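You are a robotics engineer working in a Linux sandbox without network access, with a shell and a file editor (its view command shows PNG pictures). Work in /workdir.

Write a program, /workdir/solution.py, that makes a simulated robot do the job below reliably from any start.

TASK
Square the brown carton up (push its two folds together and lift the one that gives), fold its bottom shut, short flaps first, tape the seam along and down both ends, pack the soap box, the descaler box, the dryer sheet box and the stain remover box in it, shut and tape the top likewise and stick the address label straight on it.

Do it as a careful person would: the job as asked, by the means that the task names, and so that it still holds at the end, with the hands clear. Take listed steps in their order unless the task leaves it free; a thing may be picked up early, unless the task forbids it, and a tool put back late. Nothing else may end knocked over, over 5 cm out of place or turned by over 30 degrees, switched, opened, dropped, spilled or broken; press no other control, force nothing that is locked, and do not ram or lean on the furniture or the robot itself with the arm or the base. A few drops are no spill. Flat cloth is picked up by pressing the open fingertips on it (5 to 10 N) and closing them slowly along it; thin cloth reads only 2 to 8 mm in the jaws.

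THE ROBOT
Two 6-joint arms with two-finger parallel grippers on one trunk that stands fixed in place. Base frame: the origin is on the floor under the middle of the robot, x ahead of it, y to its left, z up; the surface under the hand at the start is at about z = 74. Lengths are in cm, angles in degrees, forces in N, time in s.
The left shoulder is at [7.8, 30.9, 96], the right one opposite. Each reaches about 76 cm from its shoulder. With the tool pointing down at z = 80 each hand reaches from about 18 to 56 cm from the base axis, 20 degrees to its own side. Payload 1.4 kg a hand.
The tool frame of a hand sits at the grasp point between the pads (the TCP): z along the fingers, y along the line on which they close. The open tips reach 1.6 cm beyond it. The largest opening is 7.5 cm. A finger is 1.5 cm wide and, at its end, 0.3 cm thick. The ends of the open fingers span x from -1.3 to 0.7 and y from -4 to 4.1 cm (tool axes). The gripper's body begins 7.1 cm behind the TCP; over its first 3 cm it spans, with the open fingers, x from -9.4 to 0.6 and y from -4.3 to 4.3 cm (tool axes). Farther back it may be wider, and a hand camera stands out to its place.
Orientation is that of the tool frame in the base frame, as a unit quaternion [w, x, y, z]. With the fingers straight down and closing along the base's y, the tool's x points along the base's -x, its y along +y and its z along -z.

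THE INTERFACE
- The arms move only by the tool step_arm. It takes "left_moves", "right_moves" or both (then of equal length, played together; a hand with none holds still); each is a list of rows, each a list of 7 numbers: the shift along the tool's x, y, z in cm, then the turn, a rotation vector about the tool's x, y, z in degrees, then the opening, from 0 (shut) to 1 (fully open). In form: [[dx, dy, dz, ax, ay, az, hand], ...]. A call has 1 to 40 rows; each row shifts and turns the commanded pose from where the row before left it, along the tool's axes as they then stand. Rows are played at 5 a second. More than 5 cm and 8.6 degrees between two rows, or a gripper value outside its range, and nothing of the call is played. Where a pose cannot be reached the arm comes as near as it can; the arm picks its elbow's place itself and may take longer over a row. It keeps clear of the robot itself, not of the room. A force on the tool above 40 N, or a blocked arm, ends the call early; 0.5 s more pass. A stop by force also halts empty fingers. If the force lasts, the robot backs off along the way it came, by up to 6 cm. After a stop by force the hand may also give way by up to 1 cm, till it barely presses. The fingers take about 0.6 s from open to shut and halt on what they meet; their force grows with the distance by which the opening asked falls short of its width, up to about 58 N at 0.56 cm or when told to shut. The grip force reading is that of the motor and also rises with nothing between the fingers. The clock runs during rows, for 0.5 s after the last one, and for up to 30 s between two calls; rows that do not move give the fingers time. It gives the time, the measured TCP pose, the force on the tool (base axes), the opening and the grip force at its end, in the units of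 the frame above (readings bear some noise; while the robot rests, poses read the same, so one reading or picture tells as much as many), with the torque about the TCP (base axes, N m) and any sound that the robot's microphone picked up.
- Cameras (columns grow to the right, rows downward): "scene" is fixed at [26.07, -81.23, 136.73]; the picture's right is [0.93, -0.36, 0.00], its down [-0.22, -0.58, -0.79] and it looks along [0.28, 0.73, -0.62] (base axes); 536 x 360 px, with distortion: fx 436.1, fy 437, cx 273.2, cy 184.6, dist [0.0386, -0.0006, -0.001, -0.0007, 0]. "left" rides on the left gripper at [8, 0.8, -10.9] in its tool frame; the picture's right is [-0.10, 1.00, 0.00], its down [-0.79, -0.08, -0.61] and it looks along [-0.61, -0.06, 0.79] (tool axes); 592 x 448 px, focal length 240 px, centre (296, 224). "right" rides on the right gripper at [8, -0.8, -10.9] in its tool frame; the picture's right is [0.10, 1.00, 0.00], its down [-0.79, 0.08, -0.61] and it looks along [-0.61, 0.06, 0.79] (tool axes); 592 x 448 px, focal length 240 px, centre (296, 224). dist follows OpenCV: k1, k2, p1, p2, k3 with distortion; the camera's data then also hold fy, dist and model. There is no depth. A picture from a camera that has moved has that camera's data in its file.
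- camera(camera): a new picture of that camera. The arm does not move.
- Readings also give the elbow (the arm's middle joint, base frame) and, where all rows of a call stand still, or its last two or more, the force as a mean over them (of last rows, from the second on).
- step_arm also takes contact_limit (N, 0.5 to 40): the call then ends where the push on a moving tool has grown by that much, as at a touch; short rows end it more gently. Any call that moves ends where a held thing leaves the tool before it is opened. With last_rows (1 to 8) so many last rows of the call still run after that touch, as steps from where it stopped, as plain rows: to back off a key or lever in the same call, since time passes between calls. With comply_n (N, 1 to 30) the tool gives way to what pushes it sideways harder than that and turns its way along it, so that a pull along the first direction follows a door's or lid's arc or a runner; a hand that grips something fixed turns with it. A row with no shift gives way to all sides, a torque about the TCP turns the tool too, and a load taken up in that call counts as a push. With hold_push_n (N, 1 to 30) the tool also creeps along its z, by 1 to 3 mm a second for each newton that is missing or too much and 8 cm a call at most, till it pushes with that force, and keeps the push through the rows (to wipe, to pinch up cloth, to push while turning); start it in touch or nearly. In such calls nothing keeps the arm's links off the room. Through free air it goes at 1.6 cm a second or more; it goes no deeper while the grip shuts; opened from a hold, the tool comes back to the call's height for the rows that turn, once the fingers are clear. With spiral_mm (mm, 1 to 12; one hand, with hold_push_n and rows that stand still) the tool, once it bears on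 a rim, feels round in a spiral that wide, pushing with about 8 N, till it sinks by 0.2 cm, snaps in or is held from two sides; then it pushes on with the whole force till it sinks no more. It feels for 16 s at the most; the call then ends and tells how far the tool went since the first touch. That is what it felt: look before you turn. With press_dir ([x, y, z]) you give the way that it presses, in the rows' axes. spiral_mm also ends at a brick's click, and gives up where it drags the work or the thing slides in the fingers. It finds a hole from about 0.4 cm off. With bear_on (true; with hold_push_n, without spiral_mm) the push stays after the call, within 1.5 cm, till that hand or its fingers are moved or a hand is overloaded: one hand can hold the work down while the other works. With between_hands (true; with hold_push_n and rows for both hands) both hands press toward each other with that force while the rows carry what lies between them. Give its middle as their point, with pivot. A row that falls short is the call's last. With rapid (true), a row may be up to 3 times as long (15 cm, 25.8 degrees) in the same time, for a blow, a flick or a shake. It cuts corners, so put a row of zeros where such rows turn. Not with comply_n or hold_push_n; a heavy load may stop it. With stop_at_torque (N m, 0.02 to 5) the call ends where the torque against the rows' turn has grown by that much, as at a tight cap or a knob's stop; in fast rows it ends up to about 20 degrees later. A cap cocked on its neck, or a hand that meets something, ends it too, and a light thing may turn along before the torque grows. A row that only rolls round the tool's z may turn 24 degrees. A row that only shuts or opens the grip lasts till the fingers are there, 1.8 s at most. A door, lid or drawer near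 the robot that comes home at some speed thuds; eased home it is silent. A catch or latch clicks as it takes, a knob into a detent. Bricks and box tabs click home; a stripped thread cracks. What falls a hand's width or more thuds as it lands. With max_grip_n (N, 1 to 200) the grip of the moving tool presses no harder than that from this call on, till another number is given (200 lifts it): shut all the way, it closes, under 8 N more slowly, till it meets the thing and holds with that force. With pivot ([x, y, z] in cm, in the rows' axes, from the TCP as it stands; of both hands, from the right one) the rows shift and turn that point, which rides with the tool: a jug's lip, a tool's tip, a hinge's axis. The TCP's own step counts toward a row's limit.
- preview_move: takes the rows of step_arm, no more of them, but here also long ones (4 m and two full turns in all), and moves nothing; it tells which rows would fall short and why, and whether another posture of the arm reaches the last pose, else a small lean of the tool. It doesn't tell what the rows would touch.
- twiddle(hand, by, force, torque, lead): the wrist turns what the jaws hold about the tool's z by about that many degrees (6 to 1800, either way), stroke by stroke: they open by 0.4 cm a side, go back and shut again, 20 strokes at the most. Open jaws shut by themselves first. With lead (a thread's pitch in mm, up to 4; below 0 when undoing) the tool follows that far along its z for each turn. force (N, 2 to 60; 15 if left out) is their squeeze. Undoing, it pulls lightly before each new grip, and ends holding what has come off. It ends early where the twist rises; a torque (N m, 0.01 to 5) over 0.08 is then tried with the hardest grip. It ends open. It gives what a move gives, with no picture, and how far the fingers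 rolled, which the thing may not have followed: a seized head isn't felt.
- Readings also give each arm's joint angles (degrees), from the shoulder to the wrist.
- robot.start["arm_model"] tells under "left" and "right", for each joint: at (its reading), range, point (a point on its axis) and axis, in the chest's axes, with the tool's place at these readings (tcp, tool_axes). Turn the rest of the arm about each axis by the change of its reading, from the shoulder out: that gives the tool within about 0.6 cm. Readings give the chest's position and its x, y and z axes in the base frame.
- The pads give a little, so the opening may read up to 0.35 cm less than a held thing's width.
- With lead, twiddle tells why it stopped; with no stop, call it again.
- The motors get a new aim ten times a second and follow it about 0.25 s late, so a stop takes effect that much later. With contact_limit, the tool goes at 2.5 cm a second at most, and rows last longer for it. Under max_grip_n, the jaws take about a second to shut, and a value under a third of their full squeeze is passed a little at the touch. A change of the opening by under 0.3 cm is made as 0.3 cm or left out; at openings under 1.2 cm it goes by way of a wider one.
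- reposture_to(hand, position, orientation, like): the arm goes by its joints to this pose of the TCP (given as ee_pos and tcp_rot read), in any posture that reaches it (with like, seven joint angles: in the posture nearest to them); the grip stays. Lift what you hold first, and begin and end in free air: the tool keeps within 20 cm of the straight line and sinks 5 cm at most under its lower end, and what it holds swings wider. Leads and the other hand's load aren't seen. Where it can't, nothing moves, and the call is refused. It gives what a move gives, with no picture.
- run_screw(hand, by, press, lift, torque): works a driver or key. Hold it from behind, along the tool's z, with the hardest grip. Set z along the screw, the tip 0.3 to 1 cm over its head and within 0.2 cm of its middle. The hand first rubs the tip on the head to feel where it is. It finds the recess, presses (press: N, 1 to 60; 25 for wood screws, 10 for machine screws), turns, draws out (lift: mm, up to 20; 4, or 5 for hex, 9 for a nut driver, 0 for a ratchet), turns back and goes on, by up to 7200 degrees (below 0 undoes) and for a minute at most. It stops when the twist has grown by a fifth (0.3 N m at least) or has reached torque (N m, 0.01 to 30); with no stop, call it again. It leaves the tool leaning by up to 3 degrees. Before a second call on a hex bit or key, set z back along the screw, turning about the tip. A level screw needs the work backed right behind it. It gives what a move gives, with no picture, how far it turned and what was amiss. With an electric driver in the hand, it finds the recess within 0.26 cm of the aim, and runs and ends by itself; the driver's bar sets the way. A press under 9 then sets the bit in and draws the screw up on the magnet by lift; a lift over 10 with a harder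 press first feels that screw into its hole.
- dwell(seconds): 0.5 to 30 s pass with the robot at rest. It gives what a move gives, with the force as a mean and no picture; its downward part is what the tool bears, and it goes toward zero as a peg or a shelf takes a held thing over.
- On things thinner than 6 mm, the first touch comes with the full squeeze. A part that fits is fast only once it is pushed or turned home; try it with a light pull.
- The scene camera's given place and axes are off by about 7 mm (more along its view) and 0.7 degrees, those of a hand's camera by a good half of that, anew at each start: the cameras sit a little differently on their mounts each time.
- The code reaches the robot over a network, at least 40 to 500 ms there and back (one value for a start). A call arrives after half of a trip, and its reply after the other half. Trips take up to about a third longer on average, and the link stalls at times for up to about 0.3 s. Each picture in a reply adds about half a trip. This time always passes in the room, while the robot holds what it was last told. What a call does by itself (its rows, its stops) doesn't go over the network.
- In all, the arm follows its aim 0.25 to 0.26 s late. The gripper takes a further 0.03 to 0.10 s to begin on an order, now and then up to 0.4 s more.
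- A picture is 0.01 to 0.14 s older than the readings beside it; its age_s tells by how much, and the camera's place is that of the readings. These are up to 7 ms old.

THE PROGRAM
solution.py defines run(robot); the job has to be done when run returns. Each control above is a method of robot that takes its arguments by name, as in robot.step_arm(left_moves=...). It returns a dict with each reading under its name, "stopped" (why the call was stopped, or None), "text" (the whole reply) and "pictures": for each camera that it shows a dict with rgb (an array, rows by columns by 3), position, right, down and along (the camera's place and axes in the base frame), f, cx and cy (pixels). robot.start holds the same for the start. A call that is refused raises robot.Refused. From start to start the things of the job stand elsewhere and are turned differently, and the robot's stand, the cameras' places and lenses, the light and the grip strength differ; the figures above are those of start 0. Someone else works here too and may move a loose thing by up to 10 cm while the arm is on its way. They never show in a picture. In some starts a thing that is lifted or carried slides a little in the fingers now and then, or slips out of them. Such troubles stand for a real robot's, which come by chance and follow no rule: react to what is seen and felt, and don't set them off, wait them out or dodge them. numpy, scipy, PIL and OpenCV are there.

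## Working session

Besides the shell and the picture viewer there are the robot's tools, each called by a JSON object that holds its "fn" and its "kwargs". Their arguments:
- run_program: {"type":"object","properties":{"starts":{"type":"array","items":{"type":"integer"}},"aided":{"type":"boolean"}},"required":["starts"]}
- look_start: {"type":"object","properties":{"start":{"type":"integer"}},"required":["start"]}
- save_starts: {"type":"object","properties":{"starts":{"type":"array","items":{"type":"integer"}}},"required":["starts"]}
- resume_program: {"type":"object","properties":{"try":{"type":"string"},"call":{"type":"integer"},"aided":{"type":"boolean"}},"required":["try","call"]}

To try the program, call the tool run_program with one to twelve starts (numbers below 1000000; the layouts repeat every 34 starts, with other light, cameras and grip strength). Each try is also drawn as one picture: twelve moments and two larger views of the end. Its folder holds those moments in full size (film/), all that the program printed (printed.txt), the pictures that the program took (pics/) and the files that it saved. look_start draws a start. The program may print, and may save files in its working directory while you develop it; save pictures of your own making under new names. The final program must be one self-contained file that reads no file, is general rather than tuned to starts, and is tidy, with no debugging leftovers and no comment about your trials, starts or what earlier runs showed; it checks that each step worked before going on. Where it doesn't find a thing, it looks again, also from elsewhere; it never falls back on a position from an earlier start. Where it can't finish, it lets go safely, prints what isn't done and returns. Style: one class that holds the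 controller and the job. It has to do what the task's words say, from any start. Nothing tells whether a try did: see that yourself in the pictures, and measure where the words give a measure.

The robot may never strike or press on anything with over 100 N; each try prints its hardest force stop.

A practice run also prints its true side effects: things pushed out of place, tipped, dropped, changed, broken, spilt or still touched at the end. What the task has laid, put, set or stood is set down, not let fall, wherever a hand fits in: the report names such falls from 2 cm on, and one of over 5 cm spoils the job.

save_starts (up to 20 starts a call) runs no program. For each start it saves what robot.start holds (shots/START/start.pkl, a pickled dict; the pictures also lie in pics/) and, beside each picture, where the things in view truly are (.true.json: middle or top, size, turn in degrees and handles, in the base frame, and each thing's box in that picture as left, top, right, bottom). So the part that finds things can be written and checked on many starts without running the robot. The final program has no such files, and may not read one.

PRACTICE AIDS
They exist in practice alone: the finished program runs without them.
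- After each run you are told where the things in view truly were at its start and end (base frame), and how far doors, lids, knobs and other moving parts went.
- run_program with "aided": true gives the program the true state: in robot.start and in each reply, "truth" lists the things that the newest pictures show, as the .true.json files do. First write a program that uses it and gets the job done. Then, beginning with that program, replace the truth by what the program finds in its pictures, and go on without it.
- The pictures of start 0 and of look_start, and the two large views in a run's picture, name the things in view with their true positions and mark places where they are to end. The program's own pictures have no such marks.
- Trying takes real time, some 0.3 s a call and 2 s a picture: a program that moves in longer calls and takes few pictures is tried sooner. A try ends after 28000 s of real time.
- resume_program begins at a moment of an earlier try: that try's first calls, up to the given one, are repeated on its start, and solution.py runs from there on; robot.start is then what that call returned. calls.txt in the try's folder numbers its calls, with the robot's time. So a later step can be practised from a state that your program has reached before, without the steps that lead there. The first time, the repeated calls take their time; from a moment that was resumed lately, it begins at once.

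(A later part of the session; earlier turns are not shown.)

```bash
cd /workdir && wc -l src/*.py && cat src/b_vision.py
```

```text
   159 src/a_base.py
    40 src/b_things.py
   195 src/b_vision.py
   240 src/c_control.py
   359 src/d_vision.py
  1177 src/e_job.py
  2170 total


# Colours as (hue, its spread, least saturation) of the logarithms of red and of blue over green.
COLOURS = {'carton': (-55, 19, 0.25), 'tape': (-58, 16, 0.75), 'gun': (-8, 17, 0.5), 'table': (145, 30, 0.12),
           'soap box': (-84, 11, 0.35), 'descaler box': (143, 25, 0.42),
           'dryer sheet box': (30, 20, 0.22), 'stain remover box': (-152, 25, 0.25)}
COMPANIONS = {'label': 'feeder', 'gun': 'tape'}  # the colour that goes with a thing's own
DISC = cv2.getStructuringElement(cv2.MORPH_ELLIPSE, (5, 5))
TABLE_TINT = vec(-0.16, 0.11)
CLEAR = 0.7  # share of its outline from which a fit is good enough to learn from
CORNERS = vec(*[(x, y, z) for x in (-1, 1) for y in (-1, 1) for z in (-1, 1)])
RING = np.column_stack([cos(np.arange(0, 360, 24)), sin(np.arange(0, 360, 24)), np.zeros(15)])
FINGER = vec((0.6, 0, 1.6), (-1, 0, 1.6), (-1, 0.3, 1.6), (0.6, 0, -7.1), (0.6, 3, -5.8), (0.6, 3, -7.1), (-9, 0, -6.3))
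PALM = vec(-4.4, 0, -10) + CORNERS * vec(5, 4.6, 3.3)


def ramp(value, middle, width):
    return np.clip((value - middle) / width + 0.5, 0, 1)


def project(view, points, nudge=None):
    """Pixels of points; the nudge is how far the camera is turned about its pivot and shifted."""
    nudge = view.nudge if nudge is None else nudge
    local = ((points - view.pivot - nudge[3:]) @ spin(nudge[:3]) + view.pivot - view.position) @ view.axes
    xy = local[..., :2] / np.maximum(local[..., 2:], 0.5)
    return xy * (1 + view.bulge * np.minimum((xy**2).sum(-1, keepdims=True), 1)) * view.focal + view.middle


def sample(image, pixels):
    """The image's values at these pixels, zero outside of it."""
    flat = np.clip(pixels, -9, 2000).reshape(-1, 1, 2).astype(np.float32)
    parts = [cv2.remap(image, flat[i:i + 30000], None, cv2.INTER_LINEAR) for i in range(0, len(flat), 30000)]
    return np.concatenate(parts or [np.zeros(0)]).reshape(pixels.shape[:-1])


def cover(view, solids):
    """Mask of what these convex solids hide."""
    mask = np.zeros(view.light.shape, np.float32)
    for solid in solids:
        hull = cv2.convexHull(project(view, solid).astype(np.float32))
        cv2.fillConvexPoly(mask, np.round(hull * 8).astype(np.int32), 1, shift=3)
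    return mask


def share(view, colour):
    """How much each pixel has of this colour."""
    if colour == 'label':
        return ramp(view.light - view.level, 0.1, 0.3) * (1 - ramp(view.saturation, 0.15, 0.06))
    if colour == 'feeder':
        return 1 - ramp(view.light - view.level, -0.6, 0.3)
    hue, spread, least = COLOURS[colour]
    return ramp(view.saturation, least, 0.35 * least) * (1 - ramp(np.abs(wrap(view.hue - hue)), spread, 8))


def in_sight(view, colour):
    """Where in the picture neither the robot nor the carton hides things of this colour."""
    return view.open if colour == 'carton' else view.open * view.past_carton


def evidence(view, colour):
    """Picture that is 1 on things of this colour, -1 on others and 0 where it cannot be told."""
    if colour not in view.evidence:
        own, coloured = share(view, colour), ramp(view.saturation, 0.27, 0.1)
        other = np.maximum(coloured, share(view, 'table'))
        if colour not in BOXES:
            other = np.maximum(other, ramp(view.light, 4.4, 0.2))
        if colour == 'table':
            own = own * (1 - share(view, 'descaler box')) * (1 - share(view, 'feeder'))
        telling = (own - other * (1 - own)) * ramp(view.light, 2.6, 0.3) if colour in COLOURS else 2 * own - 1
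        if colour in BOXES:  # they have white bands and lettering
            telling = (telling + 0.7 * (1 - other) * (1 - own) * ramp(view.light - view.level, -1, 0.3)).astype(np.float32)
            telling = cv2.morphologyEx(cv2.morphologyEx(telling, cv2.MORPH_CLOSE, DISC), cv2.MORPH_OPEN, DISC)
        view.evidence[colour] = (telling * in_sight(view, colour)).astype(np.float32)
    return view.evidence[colour]


def outline(view, solids, spacing=5):
    """Points on the silhouette of convex solids, as weights of their corners, and its outward normals."""
    corners = np.vstack(solids)
    pixels, ahead = project(view, corners), (corners - view.position) @ view.axes[:, 2] > 2
    weights, normals, first = [np.zeros((0, len(corners)))], [np.zeros((0, 2))], 0
    for solid in solids:
        hull = first + cv2.convexHull(pixels[first:first + len(solid)].astype(np.float32), returnPoints=False)[:, 0]
        first += len(solid)
        for a, b in zip(hull, np.roll(hull, -1)):
            edge = pixels[b] - pixels[a]
            if ahead[a] and ahead[b] and norm(edge) > 2:
                count = int(np.clip(norm(edge) / spacing, 1, 30))
                t = (np.arange(count) + 0.5) / count
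                weights.append(np.zeros((count, len(corners))))
                weights[-1][:, a], weights[-1][:, b] = 1 - t, t
                normals.append(np.tile(vec(edge[1], -edge[0]) / norm(edge), (count, 1)))
    weights, normals = np.vstack(weights), np.vstack(normals)
    outside = sample(cover(view, solids), project(view, weights @ corners) + 2.5 * normals) < 0.5
    return weights[outside], normals[outside]


def match_edges(view, colour, solids, reach):
    """For points of the silhouette that are in sight: weights, normals, where the edge was found and how plain it is."""
    weights, normals = outline(view, solids)
    pixels, steps = project(view, weights @ np.vstack(solids)), np.arange(-reach - 3, reach + 3.1, 0.5)
    profiles = sample(evidence(view, colour), pixels[:, None] + normals[:, None] * steps[:, None])
    windows, taper = np.lib.stride_tricks.sliding_window_view(profiles, 13, axis=1), vec(1, 2, 3, 3, 3, 2) / 14
    inside, outside = windows[..., :6] @ taper, -windows[..., :6:-1] @ taper
    plain = np.minimum(inside, outside)
    best = (inside + outside + plain - 0.2 * np.abs(steps[6:-6]) / reach).argmax(1)
    seen = np.abs(profiles[:, 2 * reach - 1:2 * reach + 14]).mean(1) > 0.45
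    plain = plain[np.arange(len(best)), best]
    keep = seen | (plain > 0.3)
    return weights[keep], normals[keep], (pixels + normals * steps[6 + best, None])[keep], plain[keep]


def search(view, colour, shapes, shifts):
    """How much of the picture each of the shapes, moved by each of the shifts, explains."""
    picture, scores, longest = cv2.blur(evidence(view, colour), (3, 3)), np.zeros((len(shapes), len(shifts))), 1
    for score, solids in zip(scores, shapes):
        weights, normals = outline(view, solids, 8)
        if len(weights) >= 6:
            points, longest = weights @ np.vstack(solids), max(longest, len(weights))
            pixels = project(view, points + shifts[:, None])
            margin = np.clip(0.9 * view.focal[0] / norm(points.mean(0) - view.position), 2.5, 7) * normals
            inside, outside = sample(picture, pixels - margin), sample(picture, pixels + margin)
            score += (inside - 0.7 * outside * np.maximum(inside, 0.3)).sum(1) / 1.7
    return scores / longest


def locate(views, errors, colour, shape, guesses, leeway, radius):
    """Fit a shape to its outline in several pictures, each of whose cameras may be a little off.

    shape(values) gives convex solids; the first two values are its place, which is sought within the
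    radius round each guess. The result has the values, the cameras' nudges and the share of the outline found.
    """
    links, play = np.vstack([view.links for view in views]), np.concatenate([view.play for view in views])
    nudges, spread = links @ errors.mean, links @ errors.spread @ links.T + np.diag(play**2)
    steps = np.linspace(-radius, radius, 2 * min(radius, 8) + 1)
    shifts = vec(*[(x, y, 0) for x in steps for y in steps])
    near, best = [], None
    for view, nudge, variance in zip(views, nudges.reshape(-1, 6), np.diag(spread).reshape(-1, 6)):
        view.nudge = nudge
        sway = np.radians(np.sqrt(variance[:3].max())) * norm(vec(*guesses[0][:2], TABLE) - view.pivot)
        near.append(norm(shifts[:, None] - shifts) < min(1 + 3 * sway, 7))
    shapes = [shape(guess) for guess in guesses]
    for guess, scores in zip(guesses, np.stack([search(view, colour, shapes, shifts) for view in views], 1) - 0.004 * norm(shifts)):
        total = sum(np.where(close, np.maximum(score, 0), 0).max(1) + 0.2 * score for score, close in zip(scores, near))
        if best is None or total.max() > best[0]:
            best = (total.max(), guess, total.argmax(), scores)
    _, start, index, scores = best
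    own = [np.where(close[index], score, -9).argmax() if score[close[index]].max() > 0.15 else index for score, close in zip(scores, near)]
    count, fitted = len(start), [SimpleNamespace(**vars(view)) for view in views]
    state = prior = np.r_[start[:2] + shifts[index, :2], start[2:], nudges]
    firmness = block_diag(np.diag(1 / vec(*leeway)**2), np.linalg.inv(spread))
    for turn, reach in enumerate((7, 7, 5, 3, 3, 2)):
        solids = shape(state[:count])
        matches = [match_edges(view, colour, [solid + (shifts[i] - shifts[index]) * (turn == 0) for solid in solids], reach)
                   for view, i in zip(fitted, own)]

        def misfit(values, corners=np.vstack(solids)):
            return np.concatenate([((project(view, weights @ corners, nudge) - found) * normals).sum(1) for view, nudge,
                                   (weights, normals, found, _) in zip(views, values[count:].reshape(-1, 6), matches)])

        trust = np.concatenate([ramp(plain, 0.35, 0.3) / (1 + len(plain) / 25) for *_, plain in matches])
        misses, probes = misfit(state), state + 0.01 * np.eye(len(state))
        slopes = (np.column_stack([misfit(probe, np.vstack(shape(probe[:count]))) for probe in probes[:count]]
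                                  + [misfit(probe) for probe in probes[count:]]) - misses[:, None]) / 0.01
        step = 0 * state
        for scale in ((30, 8, 3) if turn == 0 else (reach, reach / 2, reach / 2)):
            weighted = slopes.T * trust / (1 + ((misses + slopes @ step) / scale)**2)
            normal = weighted @ slopes + firmness
            step = np.linalg.solve(normal, firmness @ (prior - state) - weighted @ misses)
        state = state + step
        for view, nudge in zip(fitted, state[count:].reshape(-1, 6)):
            view.nudge = nudge
    plain, covariance = np.concatenate([plain for *_, plain in matches]), np.linalg.inv(normal)
    return SimpleNamespace(values=state[:count], doubt=np.sqrt(np.diag(covariance))[:count], views=fitted,
                           lesson=(links, play, state[count:], covariance[count:, count:]),
                           found=((plain > 0.25) & (np.abs(misses + slopes @ step) < 1.8)).sum() / (len(plain) + 5))


def block(centre, axes, half):
    return centre + (CORNERS * half) @ axes.T


def lying(size, height=TABLE):
    """Shape of a block on the table, from its place and heading."""
    return lambda values: [block(vec(*values[:2], height + size[2] / 2), rot(Z, values[2]), size / 2)]


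def label_shape(values):
    return lying(LABEL, TABLE + LABEL_HEIGHT)(values)


def gun_shape(values):
    """The tape gun's red parts, its handle and the hub of its roll, from the roll's place and the heading."""
    roll, axes = vec(*values[:2], TABLE + GUN_HEIGHT), rot(Z, values[2])
    return [block(roll + axes @ (HANDLE[0] - ROLL), axes, HANDLE[1]), roll + HUB[0] * Z + HUB[1] * RING]
```

```bash
cd /workdir && cat src/d_vision.py && cat tmp/sv3.py && cat src/b_things.py
```

```text
    # ------------------------------------------------------------------ looking

    def view(self, camera, picture):
        """A picture with its colours, its camera and the part of it that the robot leaves open."""
        logs = np.log(cv2.GaussianBlur(np.asarray(picture['rgb'], np.float32), (0, 0), 0.7) + 6)
        view = SimpleNamespace(
            camera=camera, light=logs.mean(-1), evidence={}, position=vec(*picture['position']),
            axes=np.column_stack([picture['right'], picture['down'], picture['along']]),
            focal=vec(picture['f'], picture.get('fy', picture['f'])), middle=vec(picture['cx'], picture['cy']) - 0.5,
            bulge=picture.get('dist', [0])[0], links=np.zeros((6, 30)), play=np.repeat((0.05, 0.03), 3))
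        view.pivot = view.position
        if camera != 'scene':
            tcp, axes = self.read_pose(camera)
            view.pivot, view.play = tcp, np.repeat((0.4, 0.15), 3)
            view.links[:, OFFSETS[camera]] = jacobian(camera, inverse(camera, tcp, axes)[0])
        swing = np.radians(np.cross(view.axes.T, view.pivot - view.position).T)
        view.links[:, MOUNTS[camera]] = np.block([[view.axes, np.zeros((3, 3))], [swing, view.axes]])
        view.nudge = view.links @ self.errors.mean

        solids = []
        for hand in OTHER:
            tcp, axes = self.pose(hand)
            if hand == camera:
                finger = FINGER + Y * self.gap(hand) / 2
                solids += [tcp + part @ axes.T for part in (finger, finger * vec(1, -1, 1), PALM)]
                continue
            for centre, radius in zip(*self.balls(hand, inverse(hand, tcp, axes)[0], self.gap(hand) / 7.5)):
                if (centre - view.position) @ view.axes[:, 2] > radius:
                    solids.append(centre + (radius + 1) * RING @ view.axes.T)
        view.open = 1 - cv2.dilate(cover(view, solids), np.ones((9, 9)))
        view.past_carton = 1 - cover(view, [block(*self.obstacles['carton'])] if self.skew < FLAT_SKEW else [])
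        self.balance_colours(view, logs[..., [0, 2]] - logs[..., 1:2])
        return view

    def balance_colours(self, view, tint):
        """Take out the camera's colour cast, which the grey robot tells roughly and the table closely."""
        robot = tint[(view.open < 0.5) & (view.light > 3)]
        cast = self.casts.get(view.camera, np.median(robot, 0) if len(robot) > 2000 else 0)
        table = project(view, GRID[22:52, 17:108].reshape(-1, 3))
        samples = np.column_stack([sample(np.ascontiguousarray(plane), table) for plane in (tint[..., 0], tint[..., 1], view.light)])
        for spread in (0.13, 0.11, 0.08):
            samples = samples[(norm(samples[:, :2] - TABLE_TINT - cast) < spread) & (samples[:, 2] > 3.8)]
            if len(samples) > 200 and view.camera not in self.casts:
                cast = np.median(samples[:, :2], 0) - TABLE_TINT
        if len(samples) > 200:
            self.casts[view.camera] = cast
        view.level = np.median(samples[:, 2]) if len(samples) > 30 else 4.75
        view.saturation, view.hue = norm(tint - cast), heading(np.moveaxis(tint - cast, -1, 0))

    def look(self, *cameras):
        return [self.view(camera, self.robot.camera(camera=camera)['pictures'][camera]) for camera in cameras]

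    def go_and_look(self, hand, attempt=0, tilt=45, distance=22, height=101):
        """Bring a free hand to where its camera sees its own end of the carton; each attempt tries another side."""
        target = self.centre
        facing = (heading(self.axes[:, 0]) - 40 if hand == RIGHT else heading(target - MOUNT[hand]) - 15) + (0, -25, 20)[attempt % 3]
        options = [(0.05 * abs(turn) + 0.1 * abs(nearer),
                    (vec(*target[:2], height) - rot(Z, facing + turn) @ X * (distance - nearer), down(facing + turn, tilt - nearer)))
                   for turn in range(-60, 61, 15) for nearer in (0, 6, -6, -12)]
        pose = self.rate(hand, options, lambda pose: [(*pose, 1)], room=3)[1]
        if pose is not None and norm(self.tip(hand) - pose[0]) > 2:
            self.travel(hand, *pose, 1)

    def look_round(self, attempt=0):
        """Pictures of the whole table, from both hands and from the scene camera."""
        views = []
        self.free_hands(LEFT, RIGHT)
        for places, tilt in (({RIGHT: -45, LEFT: 3}, 24), ({LEFT: 24, RIGHT: -18}, 38)):
            for hand, y in places.items():
                y += (0, 7, -7)[attempt % 3]
                self.travel(hand, vec(26 + tilt / 6 + 3 * attempt, y, 103), down((y - MOUNT[hand][1]) / 4, tilt), 1)
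            views += self.look(LEFT, RIGHT, 'scene')
        return views

    def trust(self, fit, least):
        """Whether enough of a fit's outline was found. A good fit also tells how the cameras sit."""
        if fit and fit.found > CLEAR:
            self.learn(*fit.lesson)
        return bool(fit) and fit.found > least

    def seek(self, views, colour, shapes, height, side, yaws):
        """Find a thing anywhere on the table: the best fit of its shapes round the patches of its colour."""
        def patches(view, colour, width):
            picture = (share(view, colour) * in_sight(view, colour)).astype(np.float32)
            return cv2.GaussianBlur(sample(picture, project(view, GRID + Z * height)), (0, 0), width)

        maps = [patches(view, colour, side / 2.5) for view in views]
        if colour in COMPANIONS:
            maps = [np.sqrt(own * patches(view, COMPANIONS[colour], 4)) for own, view in zip(maps, views)]
        density, fits = np.mean(maps, 0) * self.on_table, []
        for attempt in range(4):
            cell = np.unravel_index(density.argmax(), density.shape)
            if density[cell] < 0.01 or any(fit.found > 0.6 for fit in fits):
                break
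            density = density * (norm(GRID - GRID[cell]) > side + 1)
            for variant, shape in enumerate(shapes):
                fits.append(locate(views, self.errors, colour, shape, [vec(*GRID[cell][:2], yaw) for yaw in yaws], (5, 5, 20), min(10, side)))
                fits[-1].variant = variant
        return max(fits, key=lambda fit: fit.found, default=None)

    def find(self, what, views, *wanted, least=0.4):
        """Seek a thing in these pictures and then in new ones, from other places."""
        for attempt in range(3):
            fit = self.seek(views if views and not attempt else self.look_round(attempt), *wanted)
            if fit and fit.doubt[2] < 8 and self.trust(fit, least):
                self.vague[what] = fit.found < CLEAR
                return fit
        raise RuntimeError(f'the {what} was not found')

    def find_flat_carton(self, views=None):
        self.set_carton(vec(45, 0, 0), rot(Z, 90) @ rot(X, -90), FLAT_SKEW, OPEN, OPEN)
        shape = [lambda values: self.carton_shape((*values, FLAT_SKEW, 0, 0))]
        self.take_carton_pose(*self.find('flat carton', views, 'carton', shape, 0.5, 18, range(40, 141, 10), least=0.55).values, FLAT_SKEW)

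    def find_gun(self, views=None):
        """Seek the gun in these pictures or, to begin with, from above the right part of the table."""
        if not views:
            self.set_gun(*self.gun)
            self.free_hands(RIGHT)
            self.travel(RIGHT, vec(36, self.gun_home[1] / 2 - 24, 102), down(-8, 22), 1)
        self.set_gun(*self.find('tape gun', views or self.look(RIGHT, 'scene'), 'gun', [gun_shape], 5, 6, range(-30, 330, 10), least=0.5).values)

    def find_box(self, name, views=None):
        sizes = [BOXES[name][order] for order in ([[0, 1, 2]] if views else [[0, 1, 2], [0, 2, 1], [1, 2, 0]])]
        fit = self.find(name, views, name, [lying(size) for size in sizes], 2, 5, range(0, 180, 20), least=0.45)
        self.set_box(name, fit.values, fit.values[2], sizes[fit.variant])

    def find_label(self, views=None):
        self.set_label(*self.find('label', views, 'label', [label_shape], LABEL_HEIGHT, 7, range(-45, 46, 15)).values)

    def bare_table(self, views):
        return np.max([sample(evidence(view, 'table'), project(view, GRID)) for view in views], 0) > 0.5

    def survey(self):
        """Find the table, the things of the job and what else stands about."""
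        first = [self.view(camera, picture) for camera, picture in self.robot.start['pictures'].items()]
        views = self.look_round()
        bare = cv2.morphologyEx(self.bare_table(views).astype(np.uint8), cv2.MORPH_OPEN, np.ones((5, 5)))
        outlines = cv2.findContours(bare, cv2.RETR_EXTERNAL, cv2.CHAIN_APPROX_SIMPLE)[0]
        corners = np.vstack([part for part in outlines if cv2.contourArea(part) > 100])
        self.on_table = cv2.fillConvexPoly(0 * bare, cv2.convexHull(corners), 1).astype(np.float32)
        finders = {'flat carton': self.find_flat_carton, 'tape gun': self.find_gun, 'label': self.find_label,
                   **{name: partial(self.find_box, name) for name in BOXES}}
        for what in 2 * list(finders):  # a vague fit is made again when the others have told how the cameras sit
            if self.vague.get(what, True):
                finders[what](views)
        for view in first + views:
            view.nudge = view.links @ self.errors.mean
        things = [block(centre, axes, half + 1.5) for centre, axes, half in self.obstacles.values()]
        xs, ys, bare = GRID[:, 0, 0], GRID[0, :, 1], self.bare_table(first + views)
        strange = ~bare & (np.max([sample(view.open * (1 - cover(view, things)), project(view, GRID)) for view in views], 0) > 0.9)
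        middle = np.abs(ys + 15) < 42
        self.table_edge = xs[(bare[:, middle].mean(1) > 0.35).argmax()]
        back = min(xs[(xs > self.table_edge + 30) & (strange[:, middle].sum(1) > 18)], default=xs[-1])
        left = min(ys[(ys > 20) & (strange[(xs > self.table_edge + 3) & (xs < back - 4)].sum(0) > 2)], default=ys[-1])
        self.obstacles['back'] = (vec(back + 20, 0, TABLE), np.eye(3), vec(20, 100, 27))
        self.obstacles['left'] = (vec(self.table_edge + 30, left + 20, TABLE), np.eye(3), vec(30, 20, 7))
        self.gun_home = self.gun
        self.choose_spot()

    def carton_shape(self, values):
        """Walls and flaps of the carton, from its place, heading, skew and the upper long flaps' angles."""
        x, y, yaw, skew, far, near = values
        across, plates = rot(Z, -skew) @ Y, []
        long, short = CREASES
        walls = [(X * long, across, short, SHORT_HINGE), (-X * long, -across, short, SHORT_HINGE),
                 (-across * short, X, long, HALF_HIGH), (across * short, -X, long, HALF_HIGH)]
        for (middle, along, half, hinge), upper, lower in zip(walls, (*self.upper[:2], far, near), self.lower):
            inward = vec(-along[1], along[0], 0)
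            plates.append(block(middle - inward * CARD / 2, np.column_stack([along, inward, Z]), vec(half, CARD / 2, hinge)))
            for end, angle in ((1, upper), (-1, lower)):
                ray, inner = (inward * sin(a) + end * Z * cos(a) for a in (angle, angle + 90))
                plates.append(block(middle + end * Z * hinge + (ray * FLAP - inner * CARD) / 2,
                                    np.column_stack([along, inner, ray]), vec(half - 0.25, CARD / 2, FLAP / 2)))
        centre, axes = self.carton_pose(x, y, yaw, skew)
        return [centre + plate @ axes.T for plate in plates]

    def carton_pose(self, x, y, yaw, skew):
        """Centre and axes of the carton, resting on the table the way it does."""
        if self.axes[2, 2] < 0.5:
            height = CARD + CREASES[1] * cos(skew)
        else:
            height = HALF_HIGH + (CARD if self.lower == SHUT else FLAP)
        return vec(x, y, TABLE + height), rot(Z, yaw - heading(self.axes[:, 0])) @ self.axes

    def take_carton_pose(self, x, y, yaw, skew):
        self.set_carton(*self.carton_pose(x, y, yaw, skew), skew)

    def fit_carton(self, views, radius, skews=(0,), flaps=None):
        yaw = heading(self.axes[:, 0])
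        guesses = [vec(*self.centre[:2], yaw + turn, self.skew + skew, *angles)
                   for turn in ((0, -12, 12, -24, 24) if radius > 5 else (0,)) for skew in skews for angles in flaps or [self.upper[2:]]]
        loose = 12 if 10 < self.upper[2] < 80 or flaps else 3
        skew = 0.1 if self.skew == FLAT_SKEW else 2 if max(self.upper + self.lower) > 60 else 10
        return locate(views, self.errors, 'carton', self.carton_shape, guesses, (4, 4, 10, skew, loose, loose), radius)

    def look_at_carton(self, hands=(LEFT, RIGHT), attempt=0):
        for hand in hands:
            self.go_and_look(hand, attempt)
        return self.look('scene', *hands)

    def see_carton(self, hands=(LEFT, RIGHT), skews=(0,), flaps=None, views=None):
        """Find the carton about where it is expected. Returns the views that show it."""
        for attempt in range(3):
            views = views if views and not attempt else self.look_at_carton(hands, attempt)
            for radius in (4, 12):
                fit = self.fit_carton(views, radius, (0, -12, 12, -24, 24) if attempt and max(self.upper + self.lower) < 60 else skews, flaps)
                if self.trust(fit, 0.6):
                    self.take_carton_pose(*fit.values[:4])
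                    if flaps or 10 < self.upper[2] < 80:
                        self.set_carton(upper=SHUT if fit.values[4:].min() > 70 else (*TENT[:2], *fit.values[4:]))
                    return fit.views
        raise RuntimeError('the carton is not standing as it should')

    def see_how_it_lies(self):
        """Find the carton, which should stand but may lie; where one end is taped, the tape tells which end that is."""
        centre, frame, skew, taped = self.centre, self.axes, self.skew, self.lower == SHUT
        for attempt in range(3):
            views, results = self.look_at_carton(attempt=attempt), []
            for turn, pitch, ends in product((0, 60, -60) if attempt else (0,), (0, -90), ((OPEN, SHUT), (SHUT, OPEN)) if taped else [(OPEN, OPEN)]):
                self.set_carton(centre, rot(Z, turn) @ frame @ rot(X, pitch), skew, *ends)
                fit = self.fit_carton(views, 12 if attempt else 8, (0, -12, 12) if attempt and not taped else (0,))
                self.take_carton_pose(*fit.values[:4])
                legs = self.tape_found(fit.views, 1 if self.upper == SHUT else -1)[0, 1:] if taped else (0.5, 0.5)
                results.append((fit.found + 0.15 * (sum(legs) + (not results)), fit, (self.centre, self.axes, self.skew, *ends)))
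                self.trace(f'lies {pitch} {ends[0][0]} q{fit.found:.2f} {vec(*legs)}')
                if results[-1][0] > 1.05:
                    break
            score, fit, state = max(results, key=lambda result: result[0])
            self.set_carton(*state)
            if score > 0.75 and self.trust(fit, 0.6):
                return
            self.set_carton(centre, frame, skew, OPEN, SHUT if taped else OPEN)
        raise RuntimeError('the carton is not standing as it should')

    def tape_found(self, views, end=1):
        """Shares of the seam and of the left and right leg, at this end of the carton, that show tape and that show none."""
        strips = [(Z * end, [vec(u, 0, end * (HALF_HIGH + 0.3)) for u in np.linspace(-9.5, 9.5, 14)])]
        strips += [(X * side, [vec(side * (HALF_LONG + 0.2), 0, end * (HALF_HIGH - w)) for w in (0.6, 1.2, 1.8, 2.4, 3)]) for side in (1, -1)]
        shares = []
        for normal, strip in strips:
            points = self.centre + (vec(*strip)[:, None] + vec(-0.8, 0.8, -5, 5)[:, None] * Y) @ self.axes.T
            taped, seen = np.zeros((2, len(strip)), bool)
            for view in views:
                sight = view.position - points.mean((0, 1))
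                facing = sight @ self.axes @ normal / norm(sight)
                if facing > 0.15:
                    colour, light, free = (sample(np.float32(plane), project(view, points)) for plane in (view.saturation, view.light, view.open))
                    card, card_light, free = np.median(colour[:, 2:]), np.median(light[:, 2:]), free.min(1) > 0.9
                    deeper = colour[:, :2].min(1) > max(0.5, card + 0.1)
                    shining = (colour[:, :2].max(1) < card - 0.05) & (light[:, :2].min(1) > card_light + 0.15)
                    taped |= free & (deeper | shining)
                    seen |= free & (facing > 0.3)
            shares.append((taped.mean(), (seen & ~taped).mean()))
        return vec(*shares).T

    def see_tape(self):
        """Whether tape shows all along the upper seam and on the left end, where it ends."""
        views = []
        for attempt in range(3):
            self.go_and_look(RIGHT, attempt)
            self.go_and_look(LEFT, attempt, height=self.at(0, 0, 13)[2], distance=19, tilt=38)
            views += self.see_carton(flaps=[SHUT[2:], TENT[2:]], views=self.look('scene', LEFT, RIGHT))
            taped, bare = self.tape_found(views)[:, :2]
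            self.trace(f'tape {taped} bare {bare}')
            if taped.min() > 0.7 or (attempt and bare.max() > 0.35):
                break
        return bare.max() < 0.35 and self.upper == SHUT

    def glance(self, *cameras):
        """Update the carton's pose from where the cameras happen to be. False if they do not show it."""
        fit = self.fit_carton(self.look(*cameras, 'scene'), 4)
        if not self.trust(fit, 0.6):
            return False
        self.take_carton_pose(*fit.values[:4])
        return True

    def see_seam(self):
        """Whether both long flaps lie flat under the left hand: no card shows where they would stand."""
        fit = self.fit_carton(self.look(LEFT, 'scene'), 3, flaps=[(90, 90), (45, 75), (75, 46)])
        if fit.found < 0.55:
            return False
        self.take_carton_pose(*fit.values[:4])
        view, standing = fit.views[0], False
        beside = view.open * (1 - cv2.dilate(cover(view, self.carton_shape((*fit.values[:4], 90, 90))), np.ones((9, 9))))
        for side in (-1, 1):
            pixels = project(view, vec(*[self.at(u, side * (HALF_SHORT - r * sin(a)), LID + r * cos(a))
                                         for a in (46, 54) for u in range(-4, 11) for r in range(1, 7)]))
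            card = sample(np.float32(share(view, 'carton')), pixels)[sample(beside, pixels) > 0.9]
            standing |= card.sum() > 0.75 * len(card) + 1
        self.set_carton(upper=TENT if standing else SHUT)
        return not standing

    def see_roller(self):
        """How far the roller is to the near side of where it is believed to be, by the tape on it; 0 if none shows."""
        fit = self.fit_carton(self.look(LEFT, 'scene'), 3)
        if fit.found < 0.55:
            return 0
        self.take_carton_pose(*fit.values[:4])
        view, across, offsets = fit.views[0], np.arange(-7, 7, 0.1), np.arange(-3, 3, 0.1)
        tape = share(view, 'carton')
        telling = np.float32(tape - (1 - tape) * ramp(view.light - view.level, -0.7, 0.3))
        points = self.tip(RIGHT, self.roller) + np.linspace(0, 3, 9)[:, None, None] * Z + across[:, None] * self.axes[:, 1]
        profile, away = np.percentile(sample(telling, project(view, points)), 70, axis=0), np.abs(across - offsets[:, None]) - TAPE_WIDTH / 2
        on, beside = ((part * profile).sum(1) / part.sum(1) for part in (away < 0, (away > 0) & (away < 0.8)))
        best = (2 * on - beside - 0.02 * np.abs(offsets)).argmax()
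        self.trace(f'roller seen {offsets[best]:.1f} on {on[best]:.2f} beside {beside[best]:.2f}')
        return offsets[best] * (on[best] > 0.5)

    def see_inside(self, name):
        """The share of each quarter of the carton's floor that this box covers, as seen from above."""
        view, shares = self.look(RIGHT)[0], []
        for end, side in QUARTERS:
            pixels = project(view, vec(*[self.at(end * u, side * v, -5.5) for u in np.arange(0.5, 10) for v in np.arange(0.5, 7)]))
            shares.append(sample(np.float32(share(view, name)), pixels).sum() / max(20, sample(view.open, pixels).sum()))
        self.trace(f'inside {name} {np.round(vec(*shares) * 100)}')
        return shares

    def see_label_on_lid(self):
        """Whether the lid shows white where the label belongs."""
        views = self.see_carton()
        points = vec(*[self.at(u, LABEL_SIDE + v, LID) for u in range(-5, 6) for v in range(-3, 4)])
        white, seen = np.sum([[sample(np.float32(plane), project(view, points)).sum() for plane in (share(view, 'label') * view.open, view.open)]
                              for view in views], 0)
        self.trace(f'label white {white:.0f} of {seen:.0f}')
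        return white > 0.3 * seen

    def see_again(self, hand, colour, shape, values, least):
        """Place and heading of a thing that the hand is about to take, or None if it is not there."""
        views = self.look(hand, 'scene')
        for radius, turns in ((3, (0,)), (12, range(-45, 46, 15))):
            fit = locate(views, self.errors, colour, shape, [vec(*values) + turn * Z for turn in turns], (3, 3, 15), radius)
            as_expected = norm(fit.values[:2] - values[:2]) < 1.5
            if fit.doubt[:2].max() < 1 and self.trust(fit, least - 0.07 * as_expected):
                return fit.values
        return None

    def see_gun(self):
        values = self.see_again(RIGHT, 'gun', gun_shape, self.gun, 0.5)
        if values is None:
            self.find_gun()
        else:
            self.set_gun(*values)

    def see_box(self, hand, name):
        centre, axes, _ = self.obstacles[name]
        values = self.see_again(hand, name, lying(self.sizes[name]), (*centre[:2], heading(axes[:, 0])), 0.38)
        if values is None:
            self.find_box(name)
        else:
            self.set_box(name, values, values[2])

    def see_label(self):
        values = self.see_again(LEFT, 'label', label_shape, (*self.label[0][:2], self.label[1]), 0.45)
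        if values is None:
            self.find_label()
        else:
            self.set_label(*values)
import sys,io,contextlib; sys.path.insert(0,'/workdir/tmp'); sys.path.insert(0,'/workdir/dev')
from sv1 import *
def fill(views,colour,solids):
    m=[cover(v,solids)*in_sight(v,colour) for v in views]
    return sum((k*share(v,colour)).sum() for k,v in zip(m,views))/max(1,sum(k.sum() for k in m))
for run in sys.argv[1:]:
    run=run.split('/')[-1]; b=io.StringIO()
    try:
        with contextlib.redirect_stdout(b): p,fits,r=survey(run)
    except Exception as e: continue
    o=run
    for name in BOXES:
        V=fits[5].views
        f=[fill(V,name,[block(*p.obstacles[n])]) for n in BOXES]; i=list(BOXES).index(name)
        o+=' | %s %.2f vs %.2f'%(name[:4],f[i],max(f[:i]+f[i+1:]))
    print(o)

# The carton: u along its long side, v along its short side, w along the tube.
HALF_LONG, HALF_SHORT, HALF_HIGH, FLAP, CARD = 10.65, 7.6, 5.05, 7.4, 0.35
CREASES = (10.5, 7.5)  # u and v of the upright creases, on the walls' inner faces
SHORT_HINGE, LID = 4.7, 0.6  # short flaps' hinges above the middle; shut flaps' top above those hinges
FLAT_SKEW = 88
OPEN, TENT, SHUT = (0, 0, 0, 0), (86, 86, 36, 44), (90, 90, 90, 90)  # flap angles: left, right, far, near
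FOLD_YAW, TAPE_YAW = 90, 128
HOLD = 6.5  # u at which the left hand holds the long flaps shut

BOXES = {'soap box': vec(8.2, 5.0, 3.2), 'descaler box': vec(8.0, 4.8, 4.2),
         'dryer sheet box': vec(8.5, 5.2, 3.6), 'stain remover box': vec(7.5, 4.0, 3.6)}

# The tape gun, from a point on its handle: x towards the head, z up while it lies.
ROLLER, ROLL, GUN_MASS_CENTRE = vec(23.5, -3.3, 0), vec(13.2, 2.55, 0), vec(12, 1, 0)
GUN_WEIGHT, GUN_HEIGHT, TAPE_WIDTH = 4.5, 2.9, 4.8
WALL_GIVE = 0.4  # how far wall and pads give under the roller
HANDLE, HUB = (vec(1.25, 0, 0), vec(7.2, 1.1, 1.4)), (2.45, 3.75)
GUN_PARTS = {'handle': HANDLE, 'roll': (ROLL, vec(5.2, 5.2, 2.9)), 'roller': (vec(21, -1.5, 0), vec(4, 3.2, 2.9))}
GUN_BALLS = vec((-5, 0, 0, 2), (-1, 0, 0, 2), (6, 0, 0, 2), (*ROLL, 5.8), (19, -1, 0, 3), (*ROLLER, 2.7))
# Grips on its handle: the first is the one for taping, the others serve to slide it about.
GUN_GRIPS = [(vec(5.5, 0, -2), down(0, 20, 180)), (vec(3.5, 0, -2), down(0, 35)), (vec(1.5, 0, -2), down(0, 8)),
             (vec(-1, 0, -1.6), down(0, 48)), (vec(1.5, 0, -2), down(180, 22))]
GUN_STEP = vec(3.5, 3.5, 20)

LABEL = vec(11.4, 7.6, 0.1)
LABEL_HEIGHT, LABEL_SIDE = 7.5, 2.9
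FEEDER = (vec(2.6, 0, -3.75), vec(5.9, 6, 3.75))  # from the label's middle, x away from its free end


def working_gun(yaw, lean):
    """Axes of the gun standing on its roller, its handle leaning towards the heading yaw."""
    return rot(Z, yaw) @ rot(Y, lean) @ np.column_stack([-Z, -X, Y])


PARKED = {LEFT: (vec(25, 48, 98), down(35, 10)), RIGHT: (vec(22, -55, 99), down(-55, 15))}
BOX_GRIP, FLOOR = 22, 0.8
QUARTERS = [(1, -1), (1, 1), (-1, -1), (-1, 1)]  # of the carton's floor, by the signs of u and v
GRID = vec(*[[(x, y, TABLE) for y in range(-72, 51)] for x in range(12, 91)])
FOOT = vec(*[(x, y, 0) for x in (-1, -0.5, 0, 0.5, 1) for y in (-1, 0, 1)])
```

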